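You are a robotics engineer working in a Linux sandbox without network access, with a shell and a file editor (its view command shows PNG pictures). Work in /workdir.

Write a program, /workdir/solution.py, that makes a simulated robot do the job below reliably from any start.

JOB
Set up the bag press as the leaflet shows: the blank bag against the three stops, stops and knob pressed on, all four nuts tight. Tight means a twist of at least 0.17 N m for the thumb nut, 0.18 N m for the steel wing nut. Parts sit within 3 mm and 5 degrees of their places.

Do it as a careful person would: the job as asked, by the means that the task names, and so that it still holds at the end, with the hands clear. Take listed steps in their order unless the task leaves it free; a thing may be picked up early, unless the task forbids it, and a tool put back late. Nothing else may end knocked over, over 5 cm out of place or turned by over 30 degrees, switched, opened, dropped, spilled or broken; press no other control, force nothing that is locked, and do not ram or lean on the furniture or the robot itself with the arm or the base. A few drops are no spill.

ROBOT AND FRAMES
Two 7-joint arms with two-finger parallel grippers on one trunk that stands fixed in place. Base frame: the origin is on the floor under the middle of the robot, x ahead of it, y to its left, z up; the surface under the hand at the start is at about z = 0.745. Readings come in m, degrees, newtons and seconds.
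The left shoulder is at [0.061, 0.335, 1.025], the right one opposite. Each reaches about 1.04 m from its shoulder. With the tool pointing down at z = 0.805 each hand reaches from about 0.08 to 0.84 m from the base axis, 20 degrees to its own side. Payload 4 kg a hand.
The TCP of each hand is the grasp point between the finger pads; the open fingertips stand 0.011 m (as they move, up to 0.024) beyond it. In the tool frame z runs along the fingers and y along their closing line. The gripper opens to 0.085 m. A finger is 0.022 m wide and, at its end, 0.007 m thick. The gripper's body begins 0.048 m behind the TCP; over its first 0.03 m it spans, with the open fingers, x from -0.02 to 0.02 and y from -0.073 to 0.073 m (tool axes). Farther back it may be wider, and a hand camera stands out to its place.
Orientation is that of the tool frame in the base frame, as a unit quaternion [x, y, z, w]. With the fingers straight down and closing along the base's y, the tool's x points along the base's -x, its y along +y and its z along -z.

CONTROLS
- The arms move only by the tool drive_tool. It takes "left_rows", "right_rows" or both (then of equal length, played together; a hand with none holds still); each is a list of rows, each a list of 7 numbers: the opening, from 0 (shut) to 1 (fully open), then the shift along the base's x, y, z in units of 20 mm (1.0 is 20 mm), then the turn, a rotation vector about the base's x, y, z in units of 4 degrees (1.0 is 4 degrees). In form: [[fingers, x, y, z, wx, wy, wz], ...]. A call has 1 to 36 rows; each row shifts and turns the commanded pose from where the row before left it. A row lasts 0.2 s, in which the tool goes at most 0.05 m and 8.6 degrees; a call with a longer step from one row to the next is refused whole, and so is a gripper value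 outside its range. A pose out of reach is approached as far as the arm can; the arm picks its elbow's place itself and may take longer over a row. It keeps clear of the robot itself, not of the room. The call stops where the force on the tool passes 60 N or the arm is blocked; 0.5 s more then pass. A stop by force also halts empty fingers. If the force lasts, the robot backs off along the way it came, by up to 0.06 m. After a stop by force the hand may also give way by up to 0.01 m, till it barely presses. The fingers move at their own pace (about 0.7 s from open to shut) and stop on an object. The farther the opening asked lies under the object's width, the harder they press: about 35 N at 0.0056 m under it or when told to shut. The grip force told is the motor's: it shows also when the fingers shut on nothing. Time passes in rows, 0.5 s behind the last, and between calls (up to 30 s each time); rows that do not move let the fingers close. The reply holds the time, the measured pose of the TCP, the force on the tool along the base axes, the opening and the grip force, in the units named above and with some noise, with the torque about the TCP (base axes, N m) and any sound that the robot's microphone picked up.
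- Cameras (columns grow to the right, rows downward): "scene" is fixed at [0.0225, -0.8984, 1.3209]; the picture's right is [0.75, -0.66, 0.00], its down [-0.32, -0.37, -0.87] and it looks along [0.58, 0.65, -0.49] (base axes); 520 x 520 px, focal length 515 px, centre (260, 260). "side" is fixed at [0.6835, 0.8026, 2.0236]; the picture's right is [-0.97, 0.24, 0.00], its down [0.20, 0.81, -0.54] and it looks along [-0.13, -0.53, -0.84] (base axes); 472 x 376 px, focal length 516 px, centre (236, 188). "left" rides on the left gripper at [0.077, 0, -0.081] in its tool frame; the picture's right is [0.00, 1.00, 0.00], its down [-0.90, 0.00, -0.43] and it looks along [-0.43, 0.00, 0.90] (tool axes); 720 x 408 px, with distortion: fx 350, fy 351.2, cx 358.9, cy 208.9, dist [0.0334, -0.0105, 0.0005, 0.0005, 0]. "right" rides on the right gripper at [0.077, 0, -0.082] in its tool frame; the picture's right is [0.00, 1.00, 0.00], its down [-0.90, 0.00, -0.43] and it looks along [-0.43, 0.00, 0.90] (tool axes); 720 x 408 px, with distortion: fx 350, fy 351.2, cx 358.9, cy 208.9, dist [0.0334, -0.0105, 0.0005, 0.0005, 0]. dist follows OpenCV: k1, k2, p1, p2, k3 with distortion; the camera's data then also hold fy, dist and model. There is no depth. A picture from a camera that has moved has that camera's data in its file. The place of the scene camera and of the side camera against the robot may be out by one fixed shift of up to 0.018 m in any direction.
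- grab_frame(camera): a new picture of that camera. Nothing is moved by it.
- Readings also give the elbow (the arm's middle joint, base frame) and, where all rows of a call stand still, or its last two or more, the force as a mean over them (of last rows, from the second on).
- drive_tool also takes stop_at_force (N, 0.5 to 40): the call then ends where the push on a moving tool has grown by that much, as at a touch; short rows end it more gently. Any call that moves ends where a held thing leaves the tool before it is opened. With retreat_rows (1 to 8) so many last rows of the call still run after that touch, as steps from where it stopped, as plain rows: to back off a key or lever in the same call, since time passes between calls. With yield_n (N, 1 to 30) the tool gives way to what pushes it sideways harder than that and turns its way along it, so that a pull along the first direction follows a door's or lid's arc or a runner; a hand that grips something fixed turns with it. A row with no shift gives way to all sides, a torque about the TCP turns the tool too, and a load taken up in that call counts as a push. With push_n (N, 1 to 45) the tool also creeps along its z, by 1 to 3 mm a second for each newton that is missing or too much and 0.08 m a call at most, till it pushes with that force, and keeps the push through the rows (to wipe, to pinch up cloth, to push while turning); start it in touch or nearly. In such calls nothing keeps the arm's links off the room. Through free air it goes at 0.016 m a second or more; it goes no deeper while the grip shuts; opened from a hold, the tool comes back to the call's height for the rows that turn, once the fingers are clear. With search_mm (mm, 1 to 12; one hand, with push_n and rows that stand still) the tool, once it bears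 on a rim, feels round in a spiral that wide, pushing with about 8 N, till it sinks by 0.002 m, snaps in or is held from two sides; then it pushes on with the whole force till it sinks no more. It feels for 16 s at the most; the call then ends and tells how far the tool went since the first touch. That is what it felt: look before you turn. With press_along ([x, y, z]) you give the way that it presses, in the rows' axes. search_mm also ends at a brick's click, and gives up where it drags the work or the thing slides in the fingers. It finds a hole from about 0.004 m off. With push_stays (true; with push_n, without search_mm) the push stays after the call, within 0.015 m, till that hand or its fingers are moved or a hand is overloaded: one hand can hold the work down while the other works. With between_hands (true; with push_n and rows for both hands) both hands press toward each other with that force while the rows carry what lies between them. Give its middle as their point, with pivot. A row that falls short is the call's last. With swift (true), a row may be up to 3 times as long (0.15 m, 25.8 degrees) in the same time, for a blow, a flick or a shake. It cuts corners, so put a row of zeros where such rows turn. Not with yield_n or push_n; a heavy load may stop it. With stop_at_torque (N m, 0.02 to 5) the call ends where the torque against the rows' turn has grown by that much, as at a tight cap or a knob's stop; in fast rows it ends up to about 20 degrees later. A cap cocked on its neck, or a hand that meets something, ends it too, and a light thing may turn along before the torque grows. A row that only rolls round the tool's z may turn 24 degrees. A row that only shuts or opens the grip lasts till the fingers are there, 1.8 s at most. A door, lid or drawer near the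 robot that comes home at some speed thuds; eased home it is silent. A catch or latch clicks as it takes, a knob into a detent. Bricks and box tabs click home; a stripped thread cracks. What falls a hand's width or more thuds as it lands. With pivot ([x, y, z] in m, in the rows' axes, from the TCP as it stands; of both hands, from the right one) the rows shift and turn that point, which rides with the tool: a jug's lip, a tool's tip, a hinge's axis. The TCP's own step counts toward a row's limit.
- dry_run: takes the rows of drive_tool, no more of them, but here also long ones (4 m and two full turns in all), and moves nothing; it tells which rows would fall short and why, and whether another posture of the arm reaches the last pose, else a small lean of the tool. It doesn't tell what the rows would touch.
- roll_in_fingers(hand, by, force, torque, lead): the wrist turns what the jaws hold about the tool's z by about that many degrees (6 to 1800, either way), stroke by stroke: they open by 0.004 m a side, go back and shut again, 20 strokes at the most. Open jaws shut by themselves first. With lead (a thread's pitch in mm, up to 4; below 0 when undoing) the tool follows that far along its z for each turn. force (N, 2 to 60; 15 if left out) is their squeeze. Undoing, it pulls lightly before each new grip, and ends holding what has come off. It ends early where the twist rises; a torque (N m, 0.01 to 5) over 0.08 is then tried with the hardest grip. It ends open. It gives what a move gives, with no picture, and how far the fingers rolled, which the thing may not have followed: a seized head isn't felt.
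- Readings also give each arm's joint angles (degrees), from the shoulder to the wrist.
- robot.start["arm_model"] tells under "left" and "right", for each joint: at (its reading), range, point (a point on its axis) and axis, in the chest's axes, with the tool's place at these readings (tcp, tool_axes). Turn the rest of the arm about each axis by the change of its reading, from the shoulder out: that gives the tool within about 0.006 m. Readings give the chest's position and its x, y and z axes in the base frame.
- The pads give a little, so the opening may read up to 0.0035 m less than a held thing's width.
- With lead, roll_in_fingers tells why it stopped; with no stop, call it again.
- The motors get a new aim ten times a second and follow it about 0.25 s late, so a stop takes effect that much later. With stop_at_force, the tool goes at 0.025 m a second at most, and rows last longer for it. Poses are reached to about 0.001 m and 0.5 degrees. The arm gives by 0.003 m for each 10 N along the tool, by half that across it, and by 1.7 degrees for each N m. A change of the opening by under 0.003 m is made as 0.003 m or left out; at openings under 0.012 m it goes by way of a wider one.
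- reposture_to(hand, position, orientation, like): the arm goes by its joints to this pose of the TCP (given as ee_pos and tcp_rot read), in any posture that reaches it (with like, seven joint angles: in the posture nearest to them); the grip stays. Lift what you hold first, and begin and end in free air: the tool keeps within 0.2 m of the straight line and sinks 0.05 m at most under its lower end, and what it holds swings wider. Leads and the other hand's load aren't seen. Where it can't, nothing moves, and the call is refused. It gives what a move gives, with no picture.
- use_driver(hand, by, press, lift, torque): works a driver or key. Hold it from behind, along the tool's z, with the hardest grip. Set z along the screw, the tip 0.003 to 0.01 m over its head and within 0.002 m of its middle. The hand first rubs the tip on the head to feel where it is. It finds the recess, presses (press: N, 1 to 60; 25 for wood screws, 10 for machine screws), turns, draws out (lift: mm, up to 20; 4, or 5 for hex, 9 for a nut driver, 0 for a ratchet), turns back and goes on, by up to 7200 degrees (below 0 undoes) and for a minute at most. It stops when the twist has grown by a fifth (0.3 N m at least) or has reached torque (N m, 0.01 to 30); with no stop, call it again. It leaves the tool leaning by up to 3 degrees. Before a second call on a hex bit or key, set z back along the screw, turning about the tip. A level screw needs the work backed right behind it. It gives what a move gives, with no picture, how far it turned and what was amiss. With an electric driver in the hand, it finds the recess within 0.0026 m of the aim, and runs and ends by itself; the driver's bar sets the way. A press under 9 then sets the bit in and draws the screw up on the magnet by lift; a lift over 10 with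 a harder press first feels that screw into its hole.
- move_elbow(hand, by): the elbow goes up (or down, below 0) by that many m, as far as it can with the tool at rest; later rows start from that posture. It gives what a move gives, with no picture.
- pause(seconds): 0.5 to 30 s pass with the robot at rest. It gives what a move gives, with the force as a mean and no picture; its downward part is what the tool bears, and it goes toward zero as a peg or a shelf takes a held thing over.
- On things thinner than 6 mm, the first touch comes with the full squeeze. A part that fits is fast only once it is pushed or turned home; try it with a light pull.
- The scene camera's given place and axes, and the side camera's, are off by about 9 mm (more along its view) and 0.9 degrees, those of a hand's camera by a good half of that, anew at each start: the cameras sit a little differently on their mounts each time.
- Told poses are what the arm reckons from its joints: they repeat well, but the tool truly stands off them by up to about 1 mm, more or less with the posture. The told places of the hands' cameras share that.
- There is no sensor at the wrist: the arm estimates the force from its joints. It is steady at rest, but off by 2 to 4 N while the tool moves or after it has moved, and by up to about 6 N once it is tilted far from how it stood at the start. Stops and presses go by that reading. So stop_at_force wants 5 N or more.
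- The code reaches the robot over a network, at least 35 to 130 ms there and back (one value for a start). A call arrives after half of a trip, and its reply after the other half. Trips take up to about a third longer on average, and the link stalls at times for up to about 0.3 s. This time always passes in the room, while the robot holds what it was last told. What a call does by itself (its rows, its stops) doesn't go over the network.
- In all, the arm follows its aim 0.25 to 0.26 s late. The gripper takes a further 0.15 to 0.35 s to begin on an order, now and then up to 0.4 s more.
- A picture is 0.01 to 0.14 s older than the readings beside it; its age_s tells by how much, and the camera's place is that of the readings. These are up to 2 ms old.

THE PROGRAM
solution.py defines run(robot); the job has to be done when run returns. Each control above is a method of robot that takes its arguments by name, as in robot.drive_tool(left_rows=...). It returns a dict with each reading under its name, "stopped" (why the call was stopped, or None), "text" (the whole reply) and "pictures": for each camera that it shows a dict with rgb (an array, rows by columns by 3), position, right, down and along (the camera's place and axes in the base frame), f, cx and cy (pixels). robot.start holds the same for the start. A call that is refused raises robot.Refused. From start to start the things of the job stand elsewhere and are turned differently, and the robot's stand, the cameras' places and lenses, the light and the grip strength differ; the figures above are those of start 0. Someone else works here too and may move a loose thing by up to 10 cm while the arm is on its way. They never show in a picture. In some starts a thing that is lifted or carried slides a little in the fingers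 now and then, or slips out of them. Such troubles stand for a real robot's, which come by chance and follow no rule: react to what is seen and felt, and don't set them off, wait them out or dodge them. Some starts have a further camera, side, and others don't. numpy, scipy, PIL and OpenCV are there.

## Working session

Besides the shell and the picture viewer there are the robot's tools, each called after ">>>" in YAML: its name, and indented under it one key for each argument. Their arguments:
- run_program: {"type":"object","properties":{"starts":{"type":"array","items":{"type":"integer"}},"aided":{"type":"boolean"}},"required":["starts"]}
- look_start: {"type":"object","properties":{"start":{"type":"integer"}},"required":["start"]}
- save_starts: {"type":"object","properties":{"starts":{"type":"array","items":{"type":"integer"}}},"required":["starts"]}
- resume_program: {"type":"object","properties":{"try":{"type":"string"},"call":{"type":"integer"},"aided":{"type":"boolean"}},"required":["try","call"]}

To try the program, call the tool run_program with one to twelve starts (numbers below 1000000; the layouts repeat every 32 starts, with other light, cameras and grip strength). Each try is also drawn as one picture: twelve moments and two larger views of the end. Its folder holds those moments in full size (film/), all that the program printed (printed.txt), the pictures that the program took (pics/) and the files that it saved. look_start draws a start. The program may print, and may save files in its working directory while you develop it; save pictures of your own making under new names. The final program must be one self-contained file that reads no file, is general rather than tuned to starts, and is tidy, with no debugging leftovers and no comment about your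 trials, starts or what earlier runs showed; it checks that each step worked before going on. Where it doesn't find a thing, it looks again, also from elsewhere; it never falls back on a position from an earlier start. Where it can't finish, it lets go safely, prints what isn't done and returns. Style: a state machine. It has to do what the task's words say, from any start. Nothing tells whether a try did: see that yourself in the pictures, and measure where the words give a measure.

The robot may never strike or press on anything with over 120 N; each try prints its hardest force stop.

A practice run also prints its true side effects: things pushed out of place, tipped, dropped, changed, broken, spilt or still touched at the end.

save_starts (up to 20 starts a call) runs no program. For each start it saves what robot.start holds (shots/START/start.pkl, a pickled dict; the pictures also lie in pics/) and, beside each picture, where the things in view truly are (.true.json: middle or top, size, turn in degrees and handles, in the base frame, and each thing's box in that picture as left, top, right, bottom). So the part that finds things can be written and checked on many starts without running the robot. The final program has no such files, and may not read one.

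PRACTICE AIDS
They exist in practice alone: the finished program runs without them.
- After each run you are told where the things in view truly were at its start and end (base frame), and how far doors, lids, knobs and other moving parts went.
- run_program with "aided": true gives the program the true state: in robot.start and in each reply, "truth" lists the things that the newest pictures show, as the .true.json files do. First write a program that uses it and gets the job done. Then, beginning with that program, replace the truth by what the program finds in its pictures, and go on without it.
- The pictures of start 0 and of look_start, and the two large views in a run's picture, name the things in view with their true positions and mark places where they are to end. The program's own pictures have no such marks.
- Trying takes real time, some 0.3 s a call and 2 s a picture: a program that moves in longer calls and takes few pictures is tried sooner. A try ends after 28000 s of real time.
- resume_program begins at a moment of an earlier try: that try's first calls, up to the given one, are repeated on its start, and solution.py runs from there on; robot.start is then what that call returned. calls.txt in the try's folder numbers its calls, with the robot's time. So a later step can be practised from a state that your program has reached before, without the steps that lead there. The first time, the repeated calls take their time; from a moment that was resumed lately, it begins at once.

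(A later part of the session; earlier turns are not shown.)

```bash
cd /workdir && cat src/h_job.py
```

```text
# ---------------------------------------------------------------- the job

# Places to look at (mm, plate's frame), each with the yaw of the hand.
SURVEY = {"left": [(-330, -60, -90), (-330, 90, 0), (-330, -70, 0), (-330, 230, 90), (-350, 270, 0), (-330, -40, 90),
                   (-110, 30, 45), (-60, 230, 150)],
          "right": [(360, -80, -90), (380, 200, -90), (380, 210, 0), (380, 30, 0), (380, -120, 0), (360, -50, 90),
                    (20, 0, -45), (150, 230, -150)]}
SEARCH_SPOTS = [(100, -160), (300, -130), (470, -130), (470, 60), (300, 60), (470, 260), (300, 260), (100, 60)]
SEARCH_YAWS = [-45, 45, 110]
PINS_OF = {PLATE: PLATE_PINS, BAR: BAR_PINS, SCREEN: SCREEN_PINS}
BAG_CONTACTS = np.array([(-145, 2.5, 0), (-141.5, -57.5, 0), (102.5, -57.5, 0)]) * MM
THREAD_PITCH = 1 * MM
MOST_TROUBLES, MOST_ROUNDS, MOST_NUDGES = 8, 14, 12


class Trouble(Exception):
    """Something did not go as planned."""


class Step:
    """One part to be fitted: its place on its base, and how far above that place it first meets the base (mm).

    A part that has to be pressed or screwed home stays perched above its place till then.
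    """

    def __init__(self, kind, base, spot, entry, perch=0.0, yaw=0.0):
        self.kind, self.base, self.spot = kind, base, placed(*np.multiply(spot, MM), yaw)
        self.entry, self.perch = entry * MM, perch * MM
        self.troubles = self.rounds = self.stagings = self.searches = self.nudges = 0

    def covers(self, points, margin):
        """Which of these points of the base lie under the part in its place, or within the margin round it."""
        points, corners = self.spot.inv(points)[..., :2], self.kind.shape.corners[:, :2]
        return ((points > corners.min(0) - margin) & (points < corners.max(0) + margin)).all(-1)

    def pins(self):
        """The shape of the base's pins at the part's place, or None."""
        pins = [pin for pin in PINS_OF[self.base] if self.covers(pin.mean(0) * MM, 0.018)]
        return Shape(pins, step=0.7) if pins and self.kind is not BAG else None


def leaflet_steps():
    return ([Step(STOP, PLATE, (*xy, 0), 9, 3) for xy in STOP_PINS]
            + [Step(REST, PLATE, (*xy, 0), 14) for xy in REST_PLACES]
            + [Step(BLOCK, PLATE, (*xy, 0), 40) for xy in HINGE_STUDS]
            + [Step(BAR, PLATE, (0, 95, 0), 21)]
            + [Step(KEEPER, PLATE, (*xy, 21), 19) for xy in HINGE_STUDS]
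            + [Step(THUMB_NUT, PLATE, (*xy, 30), 10, 6.5) for xy in HINGE_STUDS]
            + [Step(BAG, PLATE, (19.5, -1.2, 0), 18), Step(SCREEN, BAR, (0, -95.3, 3), 19)]
            + [Step(JAW, BAR, (*xy, 23), 21) for xy in BAR_STUDS]
            + [Step(WING_NUT, BAR, (*xy, 31.3), 12.7, 9, 90) for xy in BAR_STUDS]
            + [Step(KNOB, SCREEN, (0, -85, 20), 9, 3), Step(SQUEEGEE, PLATE, (0, SLOT_Y, 0), 18)])


class Job:
    """The state machine.  A state is a method that returns the next state, or raises Trouble."""

    def __init__(self, robot):
        self.robot, self.world, self.steps = robot, World(), leaflet_steps()
        self.arms = [Arm(robot, side) for side in ("left", "right")]
        self.arm = self.thing = self.obstacle = self.transfer = self.target = self.lost = None
        self.holding = self.plate_in_doubt = False

    def run(self, state):
        while state:
            try:
                state = state()
            except (Trouble, self.robot.Refused) as trouble:
                print(f"{self.step.kind.name}: {trouble}")
                self.step.troubles += 1
                state = None if state == self.give_up else self.recover if self.step.troubles < MOST_TROUBLES else self.give_up

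    @property
    def step(self):
        return self.steps[0]

    @property
    def goal(self):
        return self.world.one(self.step.base).pose @ self.step.spot

    def favouring(self, arm, by):
        return {other: by * (other is not arm) for other in self.arms}

    def nearest_arm(self, place):
        return min(self.arms, key=lambda arm: np.linalg.norm(arm.shoulder - place))

    # ------------------------------------------------------------ moving and looking

    def use(self, arm):
        """Makes this the working arm, with the other one out of its way."""
        if self.arm not in (None, arm):
            self.park()
        self.arm = arm

    def park(self):
        self.go(Pose(self.arm.shoulder + 0.29 * X + 0.21 * self.arm.outward + 0.03 * Z, DOWN))

    def go(self, pose, opening=None):
        """Takes the hand, and what it holds, through free air to the pose."""
        arm, load = self.arm, self.thing if self.holding else None
        if opening is not None:
            arm.asked_opening = opening
        for attempt in range(3):
            way = route(self.world, arm, pose, load)
            if way and arm.move(*way, pace=0.028 if load else 0.045) and distance(arm.aim, arm.pose) < 6 * MM:
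                arm.trim()
                arm.raise_elbow()
                return
            log("go failed", bool(way), arm.reply["stopped"], pose.p - arm.pose.p)  #DEV
            arm.take_pose_as_aim()
            self.check_hold()
            arm.raise_elbow()
            if attempt or not way:
                retreat = Pose(arm.shoulder + (0.36, 0, 0.09), tool_rotation(arm.yaw))
                arm.move(*route(self.world, arm, retreat, load) or [arm.aim.raised(0.05)])
                arm.unwind()
        arm.missed.append(pose)
        raise Trouble("the arm found no way")

    def descend(self, above, below, force, pace):
        """Goes straight down from one pose to the other; tells whether it met nothing on the way."""
        return self.arm.move(above, below, pace=pace, stop_at_force=force)

    def check_hold(self):
        if self.holding and self.arm.opening < self.transfer.width - 5 * MM:
            held = self.arm.pose @ self.thing.in_hand
            lowest = held(self.thing.shape.corners)[:, 2].min()
            self.thing.pose, self.holding = held.raised(self.world.ground(held.p[None], self.thing)[0] - lowest), False
            raise Trouble("it slipped out of the fingers")

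    def look_at(self, place, span, yaw=None, *but, along=Z):
        """Two views of the place, from a little apart."""
        arm, pose = self.arm, viewpoint(self.world, self.arm, place, span, yaw, *but, along=along)
        if not pose:
            raise Trouble("there is no view of it")
        self.go(pose, FULL_OPENING)
        views = [arm.look()]
        others = [pose.shifted(side * 0.05 * pose.R[:, 1]) for side in (1, -1)]
        other = min(others, key=lambda it: arm.strain(it.p, it.R) - 99 * self.world.clearance(hand_boxes(FULL_OPENING), it))
        self.go(other if arm.strain(other.p, other.R) < np.inf else pose.raised(0.03))
        return views + [arm.look()]

    def tour(self, arm, spots, span):
        """Pictures of these spots; those that the arm cannot get to see are left out."""
        pictures = []
        for x, y, yaw in spots:
            target = self.world.plate.pose((x * MM, y * MM, 0.06 if abs(yaw) == 150 else -PLATE_THICKNESS))
            pose = viewpoint(self.world, arm, target, span, yaw)
            if pose:
                self.use(arm)
                self.go(pose, FULL_OPENING)
                pictures.append(arm.picture())
        return pictures

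    def sight_base(self, views):
        """Puts the step's base where these views show it; that cancels the errors of the arm and its camera."""
        base, pins = self.world.one(self.step.base), self.step.pins
        views = self.world.dress(views, base, *self.world.all(PINS))
        pose = slid_onto_edges(views, [base.shape, pins] if pins else [base.shape], base.pose, 8 * MM)
        if pins:
            pose, score = centred_on_pins(views, pins, pose)
        else:
            pose = fit(views, base.shape, pose, (1.5, 1.5, 0.02, 0.01, 0.01, 0.1), (3, 2, 2))
            score = edge_score(views, base.shape, pose)
        log("base", ((pose @ self.step.spot).p - self.goal.p) / MM, score)  #DEV
        show("base", views[0], (pins or base.shape, pose))  #DEV
        if score < 0.4 - 0.04 * self.step.troubles:
            self.plate_in_doubt = True
            raise Trouble(f"the {base.kind.name} is not where it was seen")
        self.plate_in_doubt |= distance(pose, base.pose) > 4 * MM
        motion = pose @ base.pose.inv
        self.world.shift(base, motion)
        return motion

    def sight_in_place(self, views):
        """Tells whether these views show the part at the step's place or perched over it; if so, its pose is set."""
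        thing, step = self.thing, self.step
        views = self.world.dress(views, thing)
        starts = [slid_onto_edges(views, [thing.shape], self.goal @ placed(z=rise, yaw=yaw), 4 * MM)
                  for rise in {0, step.perch} for yaw in (range(0, 180, 10) if step.kind is WING_NUT else [0])]
        fits = [fit(views, thing.shape, start, (2, 2, 2, 1.5, 1.5, 5), (6, 4, 3, 2, 2)) for start in starts]
        seen = best(Thing(thing.kind, pose, edge_score(views, thing.shape, pose)) for pose in fits)
        log("in place", (seen.place - self.goal(thing.shape.centre)) / MM, rotation_vector(seen.pose.R @ self.goal.R.T), seen.rating, colour_score(views, thing.kind, seen.pose))  #DEV
        show("check", views[0], (thing.shape, seen.pose))  #DEV
        if seen.rating < 0.5 or not self.at_place(seen):
            return False
        thing.pose = seen.pose
        return True

    # ------------------------------------------------------------ states: finding things

    def find_plate(self):
        """Looks from where the hands start, from their easy postures, and then from ever higher up."""
        views = [arm.view(self.robot.start["pictures"][arm.side]) for arm in self.arms]
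        for rise in (0, 0.06, 0.12):
            for arm in self.arms:
                arm.move(arm.aim.shifted(rise * (Z - arm.outward))) if rise else arm.unwind()
                views.append(arm.look())
            for view in views:
                view.grey = colour_cast(view.smooth[view.open_area > 0][::50])
            self.world.spot_plate(views)
            if self.world.plate:
                return self.survey
        return self.give_up

    def survey(self):
        """Tours the bench with both cameras, calibrates them on those pictures, and finds all the things."""
        world, views = self.world, []
        for arm in self.arms:
            pictures = self.tour(arm, SURVEY[arm.side], 0.28)
            if not calibrate(arm, pictures):
                raise Trouble(f"the {arm.side} camera does not make out its fingers")
            bench = world.plate.pose(np.random.default_rng(0).uniform((0.26, -0.18, -0.018), (0.46, 0.37, -0.018), (300, 3)) * (-arm.outward[1], 1, 1))
            own = [arm.view(picture) for picture in pictures]
            arm.grey = colour_cast(np.vstack([view.sample(view.project(bench)[None])[0][view.sees(bench)] for view in own]))
            views += [arm.view(picture) for picture in pictures]
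        world.spot_fixtures(views)
        world.spot_loose_things(views, LOOSE_KINDS)
        log_world(world)  #DEV
        return self.choose

    def choose(self):
        """Picks the part for the leaflet's next step."""
        world = self.world
        if not self.steps:
            return self.finish
        if self.plate_in_doubt:
            return self.track_plate
        if self.lost:
            return self.search_nearby
        if world.open_hunches():
            return self.follow_hunch
        if not world.loose(self.step.kind):
            return self.search
        self.step.rounds += 1
        self.thing = min(world.loose(self.step.kind), key=lambda thing: (
            not self.at_place(thing), not self.in_the_way(thing), thing.troubles, thing is not self.thing,
            thing.pose.tilt + 50 * np.linalg.norm(thing.place - self.goal.p)))
        if self.obstacle in world.things:
            self.thing = self.obstacle
        elif not self.in_the_way(self.thing):
            self.thing = next(filter(self.in_the_way, world.loose(*SMALL_KINDS)), self.thing)
        return self.inspect if self.step.rounds <= MOST_ROUNDS else self.give_up

    def in_the_way(self, thing):
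        """Whether the thing lies at, under or next to the step's place."""
        return self.step.covers((self.world.one(self.step.base).pose.inv @ thing.pose)(thing.shape.points), 8 * MM).any()

    def at_place(self, thing):
        """Whether the thing sits at the step's place, or perches over it."""
        if thing.kind is not self.step.kind:
            return False
        apart = thing.place - self.goal(thing.shape.centre)
        if thing.kind is BAG:
            return thing.pose.tilt < 20 and np.linalg.norm(apart) < 0.06
        turned = min(np.linalg.norm(rotation_vector((thing.pose @ same).R @ self.goal.R.T)) for same in thing.kind.same)
        return (np.linalg.norm(apart[:2]) < 4.5 * MM and -3 * MM < apart[2] < self.step.perch + 3 * MM
                and (thing.pose.tilt < 9 if self.step.perch else turned < 5))

    def follow_hunch(self):
        """Takes a close look at the likeliest of the patches that were unclear from afar."""
        _, kinds, place = hunch = max(self.world.open_hunches(), key=lambda hunch: hunch[0])
        self.world.hunches = [other for other in self.world.hunches if other is not hunch]
        if viewpoint(self.world, self.nearest_arm(place), place, 0.17):
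            self.use(self.nearest_arm(place))
            seen = self.world.spot_at(self.look_at(place, 0.17), kinds, place)
            log("hunch", place, seen and (seen.kind.name, seen.rating))  #DEV
        return self.choose

    def look_for(self, kind, tours):
        views = [arm.view(picture) for arm, spots in tours.items() for picture in self.tour(arm, spots, 0.26)]
        self.world.hunches = []
        for all_ways in (False, True):
            self.world.spot_loose_things(views, [kind], all_ways)
        log_world(self.world)  #DEV
        return self.choose

    def search_nearby(self):
        """Looks for a lost part round where it was last."""
        thing, self.lost = self.lost, None
        x, y, _ = self.world.plate.pose.inv(thing.place) / MM
        return self.look_for(thing.kind, {self.nearest_arm(thing.place): [(x, y - 50, 0), (x, y + 50, 0), (x - 50, y, 90), (x + 50, y, -90)]})

    def search(self):
        """Looks for the missing part over the whole bench, from new sides each time."""
        if self.step.searches == len(SEARCH_YAWS):
            return self.give_up
        yaw = SEARCH_YAWS[self.step.searches]
        self.step.searches += 1
        return self.look_for(self.step.kind, {arm: [(x * -arm.outward[1], y, yaw * arm.outward[1]) for x, y in SEARCH_SPOTS] for arm in self.arms})

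    def next_transfer(self, arms):
        world, thing, step, goal = self.world, self.thing, self.step, self.goal
        if step.kind is BAG:
            goal = goal @ Pose((3 * MM, -51.5 * MM, 59 * MM), turn(X, 90))
< truncated lines 299-389 >
...es) < 0.25:
            raise Trouble("it has twisted in the fingers")

    def carry(self):
        """Brings the part near its target, and looks at both."""
        arm, thing, transfer, step = self.arm, self.thing, self.transfer, self.step
        self.target = transfer.goal
        above = (self.target @ thing.in_hand.inv).raised(0.018 + step.entry * transfer.final)
        blind = thing.kind in (BAG, SCREEN) or not transfer.final
        base = self.world.one(step.base)
        self.go(above if blind else hover_pose(self.world, arm, thing, above, base.pose((step.pins or base.shape).points)))
        self.check_hold()
        if thing.kind is BAG:
            return self.lay_bag
        view = arm.look()
        if not transfer.rough:
            self.sight_held(view)
        if not transfer.final:
            step.stagings += 1
            return self.set_down
        thing.pose = view.hand @ thing.in_hand
        if not blind:
            self.target = self.sight_base([view]) @ self.target
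        return self.seat

    def set_down(self):
        """Lowers the part onto the mat, for a new grip or for the other hand."""
        tool = self.target @ self.thing.in_hand.inv
        self.go(tool.raised(0.015))
        self.check_hold()
        self.arm.move(tool.raised(-0.5 * MM), pace=0.004, stop_at_force=10)
        log("set down", (self.arm.pose.p - tool.p) / MM, self.arm.reply["stopped"])  #DEV
        self.release()
        self.obstacle = None
        return self.choose

    def seat(self):
        """Lowers the part onto its pins or into its place; where it bears on a rim, it feels for the way in."""
        arm, step, tool = self.arm, self.step, self.target @ self.thing.in_hand.inv
        above = tool.raised(step.entry + 0.01)
        self.go(above)
        self.check_hold()
        arm.move(above)
        if step.kind is SCREEN:
            tool = self.lead_in(tool)
        for attempt in range(5):
            height = arm.pose.p[2] - tool.p[2]
            if attempt == 0 or height > step.entry + 3 * MM:
                arm.move(tool.raised(-0.006), pace=0.0025, stop_at_force=7)
            else:
                arm.feel_down(12)
            log("seat", (arm.pose.p - tool.p) / MM, rotation_vector(arm.pose.R @ tool.R.T), arm.force, (arm.reply["stopped"] or "")[:50])  #DEV
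            self.check_hold()
            if arm.pose.p[2] - tool.p[2] < step.perch + 1.5 * MM:
                self.release()
                return self.fasten
            if np.linalg.norm((arm.pose.p - tool.p)[:2]) > 8 * MM:
                break
        raise Trouble("it does not go down")

    def lead_in(self, tool):
        """Brings the screen in with its far edge low, till it nudges the bar back; returns the tool's pose for seating it."""
        across, away = self.target.R[:, 0], self.target.R[:, 1]
        tilted = tool.turned(turn(across, -4.5), self.target((0, 0.095, 0)))
        self.arm.move(tilted.shifted(0.022 * Z - 3 * MM * away), pace=0.004, swing=1.5)
        if not self.arm.move(tilted.shifted(0.012 * Z - 3 * MM * away), pace=0.003, stop_at_force=8):
            raise Trouble("it meets something on its way in")
        tool = tool.shifted(MM * away)
        self.arm.move(tilted.shifted(0.012 * Z + MM * away), tool.raised(0.012), pace=0.002, swing=1.5)
        return tool

    def release(self):
        arm = self.arm
        self.thing.pose, self.holding = arm.pose @ self.thing.in_hand, False
        arm.set_opening(self.transfer.last_opening)
        if not arm.move(arm.aim.shifted(0.04 * way_out(arm.aim)), pace=0.015):
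            arm.take_pose_as_aim()

    def lay_bag(self):
        """Stands the bag just behind the front stops, and lowers it onto its back with the far finger."""
        arm, bag = self.arm, self.thing
        tool, foot = self.target @ bag.in_hand.inv, self.target((0, -57.5 * MM, 0))
        across = self.goal.R[:, 0]
        leaning = tool.turned(turn(across, -10), foot)
        arm.move(tool, leaning, pace=0.006, swing=3)
        self.holding = False
        arm.set_opening(0.022)
        top = self.target((0, 57.5 * MM, 0))
        tips = leaning((0, 0, fingertip(0.022) - 0.014))
        along = (tips - top) @ across * across
        arc = [Pose(foot + turn(across, -angle) @ (top - foot) + along - 0.011 * self.goal.R[:, 1] - (fingertip(0.022) - 0.014) * tool.R[:, 2], tool.R)
               for angle in range(20, 61, 5)]
        arm.move(*arc, pace=0.008, swing=3)
        arm.move(arm.aim.shifted(0.02 * self.goal.R[:, 1]), arm.aim.shifted(0.025 * self.goal.R[:, 1] + 0.04 * Z), pace=0.006)
        bag.pose = self.goal.shifted(3 * MM * across)
        return self.align_bag

    # ------------------------------------------------------------ states: making a part fast

    def fasten(self):
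        return {STOP: self.press, KNOB: self.press, THUMB_NUT: self.screw_thumb_nut, WING_NUT: self.screw_wing_nut,
                BAG: self.align_bag}.get(self.step.kind, self.check)

    def press(self):
        """Presses the part home with the shut fingertips, listening for its snap."""
        thing = self.thing
        top = np.r_[thing.pose.p[:2], self.goal(thing.shape.corners)[:, 2].max()]
        stance = fingertip_stance(self.world, self.favouring(self.arm, 1), top, thing)
        if not stance:
            raise Trouble("no hand can press it")
        arm, pose = stance
        self.use(arm)
        self.go(pose.raised(0.015), 0)
        self.descend(pose.raised(0.014), pose.raised(-0.045), 40, 0.003)
        snapped, left = "snap" in arm.reply["text"], arm.pose.p[2] - pose.p[2]
        log("pressed", (arm.pose.p - pose.p) / MM, arm.force, snapped)  #DEV
        arm.move(pose.raised(0.03))
        if abs(left) > (3 if snapped else 1.2) * MM:
            raise Trouble("it is not home")
        thing.pose = Pose(np.r_[thing.pose.p[:2], self.goal.p[2]], self.goal.R)
        return self.check

    def begin_strokes(self, height, opening, carried):
        """Strokes round the nut as it will sit in the end, and how far above that it is now."""
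        nut = self.thing
        rise = np.clip(nut.pose.p[2] - self.goal.p[2], 0, self.step.perch)
        nut.pose = placed(*nut.pose.p[:2], self.goal.p[2], nut.pose.yaw)
        strokes = plan_strokes(self.world, self.favouring(self.arm, 1), nut, height, opening, carried)
        if not strokes:
            raise Trouble("no hand can turn it")
        log("strokes", strokes.arm.side, strokes.lean, strokes.first, strokes.last, rise / MM)  #DEV
        self.use(strokes.arm)
        return strokes, rise

    def screw_thumb_nut(self):
        """Turns the nut with the hardest grip, stroke by stroke, till the fingers slip on it."""
        strokes, rise = self.begin_strokes(6.5 * MM, 0.034, True)
        arm, first, last, tight = self.arm, strokes.first, strokes.last, 0
        self.go(strokes.at(first, rise + 0.03), 0.034)
        if not self.descend(strokes.at(first, rise + 0.028), strokes.at(first, rise), 12, 0.005):
            raise Trouble("the fingers met something on their way down")
        while rise > -5 * THREAD_PITCH:
            arm.set_opening(0.015)
            if abs(arm.opening - 0.023) > 3 * MM:
                raise Trouble("the fingers did not shut on it")
            strokes.sweep(first, last, max(rise, 0))
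            log("stroke", rise / MM, (arm.pose.p - arm.aim.p) / MM, arm.force, arm.torque)  #DEV
            twist = arm.let_go(0.034)
            log("   twist", twist)  #DEV
            tight = tight + 1 if twist > 0.19 else 0
            if tight == 2:
                arm.move(arm.aim.raised(0.04), pace=0.015)
                return self.check
            rise -= (first - last) / 360 * THREAD_PITCH
            strokes.sweep(last, first, max(rise, 0))
        raise Trouble("it does not get tight")

    def screw_wing_nut(self):
        """Drives the wings round between the nearly shut fingers, half a turn a time, till the twist rises."""
        strokes, rise = self.begin_strokes(10 * MM, 0.047, False)
        arm, wings, last = self.arm, self.thing.pose.yaw, strokes.last + 15

        def entry():
            return strokes.first - (strokes.first - wings) % 180

        yaw = entry()
        self.go(strokes.at(yaw, rise + 0.035), 0.03)
        if not self.descend(strokes.at(yaw, rise + 0.033), strokes.at(yaw, rise), 12, 0.005):
            raise Trouble("the fingers met something on their way down")
        while rise > -5 * THREAD_PITCH:
            arm.set_opening(0.02)
            if arm.opening > 0.026:
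                raise Trouble("the wings lie across the fingers")
            through = strokes.sweep(yaw, last, max(rise, 0), rise < 2.3 * MM, stop_at_torque=0.4)
            log("stroke", rise / MM, yaw, arm.yaw, (arm.pose.p - arm.aim.p) / MM, arm.force, arm.torque, (arm.reply["stopped"] or "")[:60])  #DEV
            for _ in range(0 if through else 5):
                if arm.torque[2] < 0.42:
                    arm.move(strokes.at(arm.yaw - 3, max(rise, 0)))
                    log("   on", arm.torque[2], arm.opening)  #DEV
            rise -= max(yaw - arm.yaw - 35, 0) / 360 * THREAD_PITCH
            wings, twist = arm.yaw + 35, arm.let_go(0.047)
            log("   twist", twist)  #DEV
            if twist > 0.26:
                arm.move(arm.aim.raised(0.04), pace=0.015)
                self.thing.pose = placed(*self.thing.pose.p, wings)
                return self.check
            strokes.sweep(arm.yaw, entry(), max(rise, 0))
            yaw = entry()
        raise Trouble("it does not get tight")

    def align_bag(self):
        """Measures the gaps between the bag and the three stops."""
        world, bag = self.world, self.thing
        views = self.look_at(self.goal.p, 0.3, 0, bag)
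        world.track_stops(views)
        views = world.dress(views, bag)
        starts = [slid_onto_edges(views, [bag.shape], pose, 0.018) for pose in (placed(*bag.pose.p[:2], PLATE_LEVEL, bag.pose.yaw), self.goal)]
        seen = best(sighting(views, BAG, fit(views, bag.shape, start, (4, 4, 0.05, 0.02, 0.02, 4), (8, 5, 3, 2, 2))) for start in starts)
        log("bag", (self.goal.inv @ seen.pose).p / MM, (self.goal.inv @ seen.pose).yaw, seen.rating)  #DEV
        show("bag", views[0], (bag.shape, seen.pose), (THREE_STOPS_SHAPE, world.plate.pose))  #DEV
        if seen.rating < SURE:
            raise Trouble("it does not lie flat on the plate")
        bag.pose = seen.pose
        return self.nudge_bag if self.bag_gaps().max() > (1 + 0.15 * self.step.nudges) * MM else self.next_step

    def bag_gaps(self):
        """How far the bag stands off the left stop and off the two front stops."""
        moved = (self.goal.inv @ self.thing.pose)(BAG_CONTACTS) - BAG_CONTACTS
        return moved[(0, 1, 2), (0, 1, 1)]

    def nudge_bag(self):
        """Closes the widest gap: the shut fingertips push the bag's opposite edge, no farther than the gap is wide."""
        bag, gaps, pad = self.thing, self.bag_gaps(), 6.65 * MM
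        self.step.nudges += 1
        if gaps.argmax() == 0:
            inward, edges = -X, [(145, y, 0) for y in (0, -20, 20)]
        else:
            inward, edges = -Y, [(x, 57.5, 0) for x in ((-20, -137), (-20, 99))[gaps.argmax() - 1]]
        for edge in np.multiply(edges, MM):
            start = bag.pose(edge - (pad + 2 * MM) * inward)
            reach = self.goal.R @ inward * ((edge - self.goal.inv(start)) @ inward - pad + 0.5 * MM)
            stance = fingertip_stance(self.world, self.favouring(self.arm, 2), start, bag, reach=reach)
            if stance and self.step.nudges < MOST_NUDGES:
                arm, pose = stance
                self.use(arm)
                self.go(pose.raised(0.015), 0)
                arm.move(pose.raised(0.014), pose.raised(-2 * MM), pace=0.004)
                pose = pose.raised(arm.pose.p[2] - pose.p[2] - 0.2 * MM)
                arm.move(pose, pose.shifted(reach), pace=0.002)
                log("nudged", reach / MM, (arm.pose.p - arm.aim.p) / MM, (pose.p[2] - stance[1].p[2]) / MM, arm.force)  #DEV
                arm.move(pose.shifted(reach - 2 * MM * unit(reach)), pose.raised(0.03), pace=0.01)
                return self.align_bag
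        raise Trouble("it does not come to lie against the stops")

    # ------------------------------------------------------------ states: checking, recovering, ending

    def check(self):
        """Looks whether the part sits at its place; if not, it finds out how else the part lies."""
        thing = self.thing
        views = self.look_at(thing.place, 0.15 + thing.shape.radius, None, thing)
        if not self.sight_in_place(views):
            self.lost = None if self.world.spot_again(views, thing) else thing
            self.plate_in_doubt = True
            raise Trouble("it does not sit at its place")
        return self.next_step

    def next_step(self):
        thing, goal = self.thing, self.goal
        self.plate_in_doubt |= np.linalg.norm((thing.pose.p - goal.p)[:2]) > 3 * MM
        thing.pose = placed(*goal.p, thing.pose.yaw if thing.kind is WING_NUT else goal.yaw)
        thing.base, self.obstacle = self.world.one(self.step.base), None
        self.steps.pop(0)
        return self.choose

    def track_plate(self):
        """Looks whether the plate has been shifted."""
        self.plate_in_doubt = False
        self.world.track_plate(self.look_at(self.world.plate.pose.p, 0.36, None, *self.world.all(BAG, SCREEN)))
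        return self.choose

    def recover(self):
        """Frees the hand, setting down what it holds, so that the step can begin anew."""
        arm, thing = self.arm, self.thing
        if not self.world.all(PINS):
            return self.survey if self.world.plate else self.find_plate
        if thing:
            thing.troubles += 1
        self.plate_in_doubt |= self.step.troubles % 3 == 2
        arm.take_pose_as_aim()
        if self.holding:
            arm.move(arm.aim.raised(0.05), pace=0.015)
            self.check_hold()
            self.target = plan_putting_aside(self.world, arm, thing)
            if self.target:
                return self.set_down
            return self.give_up
        if self.world.clearance(hand_boxes(arm.opening), arm.pose) < 0.01:
            arm.set_opening(min(arm.opening + 2 * PLAY, FULL_OPENING))
            arm.move(arm.aim.raised(0.04), pace=0.015)
        return self.choose

    def give_up(self):
        """Lets go of what is held where it touches down, and tells what is not done."""
        print("Not done:", ", ".join(step.kind.name for step in self.steps))
        if self.holding:
            self.arm.move(self.arm.aim.raised(MAT_LEVEL - self.arm.aim.p[2]), pace=0.005, stop_at_force=8)
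            self.release()
        if self.arm:
            self.park()

    def finish(self):
        self.park()
        print("The bag press is set up.")


def run(robot):
    job = Job(robot)
    job.run(job.find_plate)
```

```bash
cd /workdir && sed -n 295,392p src/h_job.py
```

```text
    def next_transfer(self, arms):
        world, thing, step, goal = self.world, self.thing, self.step, self.goal
        if step.kind is BAG:
            goal = goal @ Pose((3 * MM, -51.5 * MM, 59 * MM), turn(X, 90))
        if thing.kind is not step.kind or thing is self.obstacle:
            transfer = plan_moving_aside(world, arms, thing)
        elif thing.kind is WING_NUT and abs(thing.pose.R[2, 1]) > 0.92:
            transfer = plan_righting(world, arms, thing)
        else:
            transfer = plan_transfer(world, arms, thing, goal, step.entry, 3 * (1 + step.stagings))
        return transfer or plan_rough_transfer(world, arms, thing)

    def inspect(self):
        """Takes a close look at the part, with the hand that is to pick it up."""
        thing, yaw = self.thing, None
        transfer = None if self.at_place(thing) else self.next_transfer(self.favouring(self.arm, 0.3))
        if transfer and thing.kind in SMALL_KINDS:
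            yaw = yaw_and_lean((transfer.start @ transfer.take).R)[0]
        self.use(transfer.arm if transfer else self.nearest_arm(thing.place))
        views = self.look_at(thing.place, 0.15 + thing.shape.radius, yaw, thing, along=thing.telling_line)
        if thing.kind is self.step.kind and self.in_the_way(thing) and self.sight_in_place(views):
            return self.fasten
        place, line = thing.place, thing.telling_line
        there = self.world.spot_again(views, thing)
        log("inspect", thing.kind.name, there and ((thing.place - place) / MM, thing.pose.p, thing.pose.yaw, thing.pose.tilt, thing.rating))  #DEV
        show("inspect", views[0], (thing.shape, thing.pose))  #DEV
        if not there:
            self.lost = thing
            raise Trouble("it is not where it was seen")
        if self.at_place(thing):
            return self.fasten
        return self.plan if np.linalg.norm(thing.place - place) < 0.03 and abs(thing.telling_line @ line) > 0.8 else self.choose

    def plan(self):
        """Plans the part's next transfer; if no hand gets at it, its nearest neighbour is to be moved first."""
        thing = self.thing
        self.transfer = self.next_transfer(self.favouring(self.arm, 2))
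        if not self.transfer:
            self.obstacle = self.world.nearest_obstacle(thing)
            raise Trouble(f"no hand can take the {thing.kind.name}")
        log_transfer(self.transfer)  #DEV
        self.use(self.transfer.arm)
        return self.sight_bar if thing.kind is SCREEN and self.transfer.final else self.grasp

    def sight_bar(self):
        """The screen will hide the bar from the hand that carries it, so that hand looks at the bar first."""
        transfer, bar = self.transfer, self.world.one(BAR)
        views = self.look_at(bar.place, 0.2, yaw_and_lean((transfer.goal @ transfer.hold).R)[0])
        transfer.goal = self.sight_base(views) @ transfer.goal
        return self.grasp

    # ------------------------------------------------------------ states: moving a part

    def grasp(self):
        """Makes sure from just above that the part is still there, takes it and lifts it."""
        arm, thing, transfer = self.arm, self.thing, self.transfer
        tool = transfer.start @ transfer.take
        back = way_out(tool)
        self.go(tool.shifted(0.035 * back), transfer.first_opening)
        views = self.world.dress([arm.look()], thing)
        seen = fit(views, thing.shape, transfer.start, (2, 2, 0.02, 0.02, 0.02, 1), (6, 4, 3, 2))
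        log("pregrasp", (seen(thing.shape.centre) - thing.place) / MM, rotation_vector(seen.R @ transfer.start.R.T), edge_support(views, thing.shape, seen), edge_score(views, thing.shape, seen))  #DEV
        show("pregrasp", views[0], (thing.shape, seen))  #DEV
        if thing.kind is not BAG:
            if edge_score(views, thing.shape, seen) < 0.35:
                raise Trouble("it has been moved")
            tool = seen @ transfer.take
        if not (arm.move(tool.shifted(0.03 * back)) and arm.move(tool, pace=0.005, stop_at_force=12)):
            raise Trouble("the fingers met something on their way down")
        arm.set_opening(0 if transfer.rough else max(0, transfer.width - 8 * MM))
        log("gripped", arm.opening, transfer.width, (arm.pose.inv @ tool).p / MM)  #DEV
        if transfer.rough:
            transfer.width = max(arm.opening, 8 * MM)
        if abs(arm.opening - transfer.width + MM) > 3.5 * MM:
            raise Trouble("the fingers did not shut on it")
        thing.in_hand = Pose((arm.pose.inv @ tool).p * (1, 0, 1)) @ transfer.hold.inv
        self.holding = True
        arm.move(arm.aim.raised(0.045), pace=0.012)
        self.check_hold()
        return self.carry

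    def sight_held(self, view):
        """Finds how the part sits in the fingers: as it was taken, unless the picture clearly shows that it slid."""
        thing = self.thing
        expected, axes = view.hand @ thing.in_hand, view.hand.R
        pose = fit([view], thing.shape, expected, (1, 0.05, 0.02, 0.02, 0.1, 0.02), (5, 3, 2, 2), axes)
        starts = [expected.turned(turn(axes[:, 1], angle), view.hand.p).shifted(-drop * Z) for angle in (-8, 0, 8) for drop in (0, 4 * MM)]
        slid = max((fit([view], thing.shape, start, (5, 0.05, 5, 0.05, 10, 0.05), (10, 6, 4, 3, 2, 2), axes) for start in starts),
                   key=lambda it: edge_score([view], thing.shape, it))
        scores = [edge_score([view], thing.shape, it) for it in (pose, slid)]
        log("held", *[(axes.T @ (it(thing.shape.centre) - expected(thing.shape.centre)) / MM, axes.T @ rotation_vector(it.R @ expected.R.T)) for it in (pose, slid)], scores)  #DEV
        clearly = scores[1] > scores[0] + 0.1 + 0.2 * ramp(distance(slid, pose), 4 * MM, 1.5 * MM)
        thing.in_hand = view.hand.inv @ (slid if clearly else pose)
        show("held", view, (thing.shape, view.hand @ thing.in_hand))  #DEV
        if max(scores) < 0.25:
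            raise Trouble("it has twisted in the fingers")

    def carry(self):
```

```bash
cd /workdir && echo '{"real":4800,"troubles":14}' > tmp/conf.json; python3 build.py dev; cat exp/devwrap.py; cat build.py; cat tr.sh; cat lg.py; nproc; free -m
```

```text
import pickle,os,sys,json,time,io,traceback
_log=open('log.txt','w'); _S={'n':0,'t':0.0,'pic':0,'t0':time.time()}
def _f(x):
    if isinstance(x,np.ndarray): return '['+' '.join(_f(float(v)) for v in x.ravel())+']'
    if isinstance(x,(float,np.floating)): return f'{x:.1f}' if abs(x)>=2 else f'{x:.3f}'.rstrip('0').rstrip('.') or '0'
    if isinstance(x,(tuple,list)): return '('+' '.join(_f(v) for v in x)+')'
    return str(x).replace('\n',' / ').replace('; the commanded pose is now the measured one','').replace('it sank and bears again, or is held from two sides','sank')
def log(*a): _log.write('   '+' '.join(_f(x) for x in a)+'\n'); _log.flush()
def log_miss(arm):
    if distance(arm.aim,arm.pose)>3.5*MM:
        t=arm.reply['text']; log('MISS',(arm.pose.p-arm.aim.p)/MM,rotation_vector(arm.pose.R@arm.aim.R.T),arm.force,t[t.index('chest axes'):].partition('\n')[2][:300])
def log_world(w):
    for t in w.things: log('  ',t.kind.name,w.plate.pose.inv(t.place)/MM,t.pose.yaw,t.pose.tilt,t.rating)
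    log('plate',w.plate.pose.p,w.plate.pose.yaw,'hunches',[(r,k[0].tone,w.plate.pose.inv(p)[:2]/MM) for r,k,p in w.hunches])
def log_transfer(t):
    a,b=t.start@t.take,t.goal@t.hold
    log('transfer',t.arm.side,'final' if t.final else 'ROUGH' if t.rough else 'STAGE',t.cost,'w',t.width/MM,'pick',a.p,*yaw_and_lean(a.R),'put',b.p,*yaw_and_lean(b.R))
def show(tag,view,*pairs):
    uv=view.project(pairs[0][1](pairs[0][0].corners)); lo=np.maximum(uv.min(0)-40,0).astype(int); hi=np.minimum(uv.max(0)+40,view.size).astype(int)
    if (hi<=lo+2).any(): lo,hi=np.zeros(2,int),view.size
    s=400/max(hi-lo); im=cv2.resize(np.ascontiguousarray(view.rgb[lo[1]:hi[1],lo[0]:hi[0],::-1]),None,fx=s,fy=s,interpolation=cv2.INTER_CUBIC)
    for sh,po in pairs:
        for p in shown_edges(view,sh,po)[2]: cv2.circle(im,tuple(np.round(((p-lo+0.5)*s-0.5)*8).astype(int)),8,(255,0,255),-1,cv2.LINE_AA,3)
    _S['pic']+=1; cv2.imwrite(f"v{_S['pic']:03d}_{tag}.jpg",im); log('pic',_S['pic'])if 0 else None
def snap(tag,arm):
    for cam in ('scene',arm.side):
        _S['pic']+=1; cv2.imwrite(f"v{_S['pic']:03d}_{tag}_{cam}.jpg",arm.robot.grab_frame(camera=cam)['pictures'][cam]['rgb'][:,:,::-1])
class _Counting:
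    def __init__(s,r): s._r=r; s.start=r.start; s.Refused=r.Refused
    def __getattr__(s,name):
        def call(**kw):
            try: reply=getattr(s._r,name)(**kw)
            except s.Refused as e: log('REFUSED',name,str(e)[:300]); raise
            _S['n']+=1; _S['t']=reply.get('t',_S['t']); text=reply.get('text') or ''
            if name in('move_elbow','reposture_to'): log(name,kw.get('by'))
            if not reply.get('stopped') and ('measured one' in text or 'push_n' in kw): log('TEXT',[l for l in text.split('\n') if not l.startswith(('left','right','chest','t:'))])
            if 'heard' in text: log('HEARD',text[text.index('heard'):].split('\n')[0])
            if reply.get('stopped') and not ({'stop_at_force','push_n','stop_at_torque'}&set(kw) and 'limit' not in reply['stopped'] and 'left' not in reply['stopped'][30:]): log('STOPPED',reply['stopped'][:250])
            return reply
        return call
_KINDS={k.name:k for k in list(globals().values()) if isinstance(k,Kind)}
_CLS={c.__name__:c for c in (Pose,Thing,World,Arm,Step,Transfer)}
def _pack(o,memo):
    if isinstance(o,Kind): return ('@kind',o.name)
    if isinstance(o,(Shape,_Counting)): return None
    if type(o).__name__ in _CLS:
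        if id(o) not in memo: memo[id(o)]={'@cls':type(o).__name__}; memo[id(o)].update({k:_pack(v,memo) for k,v in vars(o).items() if k not in('reply','pins')})
        return memo[id(o)]
    if isinstance(o,(list,tuple)): return type(o)(_pack(v,memo) for v in o)
    return o
def _unpack(o,memo):
    if isinstance(o,tuple) and o and isinstance(o[0],str) and o[0]=='@kind': return _KINDS[o[1]]
    if isinstance(o,dict) and '@cls' in o:
        if id(o) not in memo:
            x=memo[id(o)]=object.__new__(_CLS[o['@cls']]); vars(x).update({k:_unpack(v,memo) for k,v in o.items() if k!='@cls'})
            if isinstance(x,Thing): x.shape=x.kind.shape
        return memo[id(o)]
    if isinstance(o,(list,tuple)): return type(o)(_unpack(v,memo) for v in o)
    return o
def _wrap(name,f):
    def state(self):
        if name in('choose','fasten','carry','seat','check','align_bag'):
            memo={}; pickle.dump((name,{k:_pack(v,memo) for k,v in vars(self).items()}),open(f"ck_{_S['n']:04d}.pkl",'wb'))
        _log.write(f"{name} {self.steps[0].kind.name if self.steps else ''} #{_S['n']} t{_S['t']:.0f} v{_S['pic']+1} {self.arm.side if self.arm else ''}\n"); _log.flush()
        if name=='choose' and len(self.steps)<=CONF.get('until',-1): return None
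        if time.time()-_S['t0']>CONF.get('real',3600): log('OUT OF TIME'); return None
        try: return f(self)
        except Trouble as e:
            log('TROUBLE',e); _S['troubles']=_S.get('troubles',0)+1
            if _S['troubles']>=CONF.get('troubles',99): return None
            raise
    return state
for _n in 'find_plate survey choose follow_hunch search search_nearby inspect plan sight_bar grasp carry set_down seat lay_bag fasten press screw_thumb_nut screw_wing_nut align_bag nudge_bag check track_plate recover give_up finish'.split():
    setattr(Job,_n,_wrap(_n,getattr(Job,_n)))
CONF=json.load(open('/workdir/tmp/conf.json')); HOOK=None
def run(robot):
    r=_Counting(robot); t0=time.time()
    if robot.start['t']>1 and CONF.get('resume'):
        found=[]
        for ck in CONF['resume']:
            name,d=pickle.load(open(ck,'rb'))
            found.append((sum(np.linalg.norm(a['pose']['p']-np.array(robot.start[a['side']+'_ee_pos'])) for a in d['arms']) if 'left_ee_pos' in robot.start else 0,ck,name,d))
        _,ck,name,d=min(found,key=lambda f:f[0]); memo={}
        job=object.__new__(Job); vars(job).update({k:_unpack(v,memo) for k,v in d.items()}); job.robot=r; _S['n']=int(ck[-8:-4]); log('resumed',ck)
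        for a in job.arms: a.robot=r; a.reply=robot.start
        if 'left_ee_pos' not in robot.start:
            rep=r.pause(seconds=.5)
            for a in job.arms: a.read(rep)
        fresh=leaflet_steps(); fresh=fresh[len(fresh)-len(job.steps):]
        job.steps=fresh if not CONF.get('keep_steps') else job.steps
        first=getattr(job,CONF.get('state') or name)
    else: job=Job(r); first=job.find_plate
    if CONF.get('only'): job.steps=[s for s in job.steps if s.kind.name in CONF['only']]
    try:
        if HOOK: first=HOOK(job) or first
        if first!='end': job.run(first)
    except Exception: log(traceback.format_exc()); raise
    finally: print('left',len(job.steps),'t',round(_S['t']),'real',round(time.time()-t0),'calls',_S['n'])
"""build.py            -> lib.py and final solution.py (no #DEV lines)
   build.py dev [extra.py] -> solution.py with logging and checkpoints"""
import glob,sys
s=''.join(open(f).read() for f in sorted(glob.glob('/workdir/src/*.py')))
clean=''.join(l for l in s.splitlines(True) if not l.rstrip().endswith('#DEV'))
open('/workdir/lib.py','w').write(clean)
if len(sys.argv)>1:
    s+='\n\n'+open('/workdir/exp/devwrap.py').read()
    for f in sys.argv[2:]: s+='\n\n'+open(f).read()
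    open('/workdir/solution.py','w').write(s)
else: open('/workdir/solution.py','w').write(clean)
#!/bin/bash
# tr.sh RUNNO : troubles and last state of each start
for d in /workdir/runs/$1_*; do echo "== $(basename $d) $(tail -1 $d/printed.txt | cut -c1-100)"; awk '/^[a-z_]+ /{s=$0} /TROUBLE|Traceback|Error|REFUSED|STOPPED|OUT OF|HEARD.*(crack|thud)/{print "  " s " ->" substr($0,3,170)} END{print "  last: " s}' $d/log.txt; done
import re,sys,glob
# lg.py RUNGLOB [from-regex [nlines]]
f=glob.glob(f'/workdir/runs/{sys.argv[1]}*/log.txt')[0]; L=open(f).read().split('\n')
if len(sys.argv)>2:
    i=next(i for i,l in enumerate(L) if re.search(sys.argv[2],l)); L=L[i:i+int(sys.argv[3]) if len(sys.argv)>3 else None]
def short(m):
    v=float(m[0]); return m[0]
for l in L:
    if 'move_elbow' in l or l.startswith(('choose','fasten')): continue
    l=re.sub(r'-0(?=[ \])])','0',l)
    if not re.match(r'\s+(transfer|inspect|hunch|plate \[0)',l): l=re.sub(r'(\d\.\d\d)\d+',r'\1',l)
    print(l.strip()[:200] if l.startswith(' ') else '>'+l)
2
               total        used        free      shared  buff/cache   available
Mem:            3984         352        3479          13         385        3632
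Swap:              0           0           0
```

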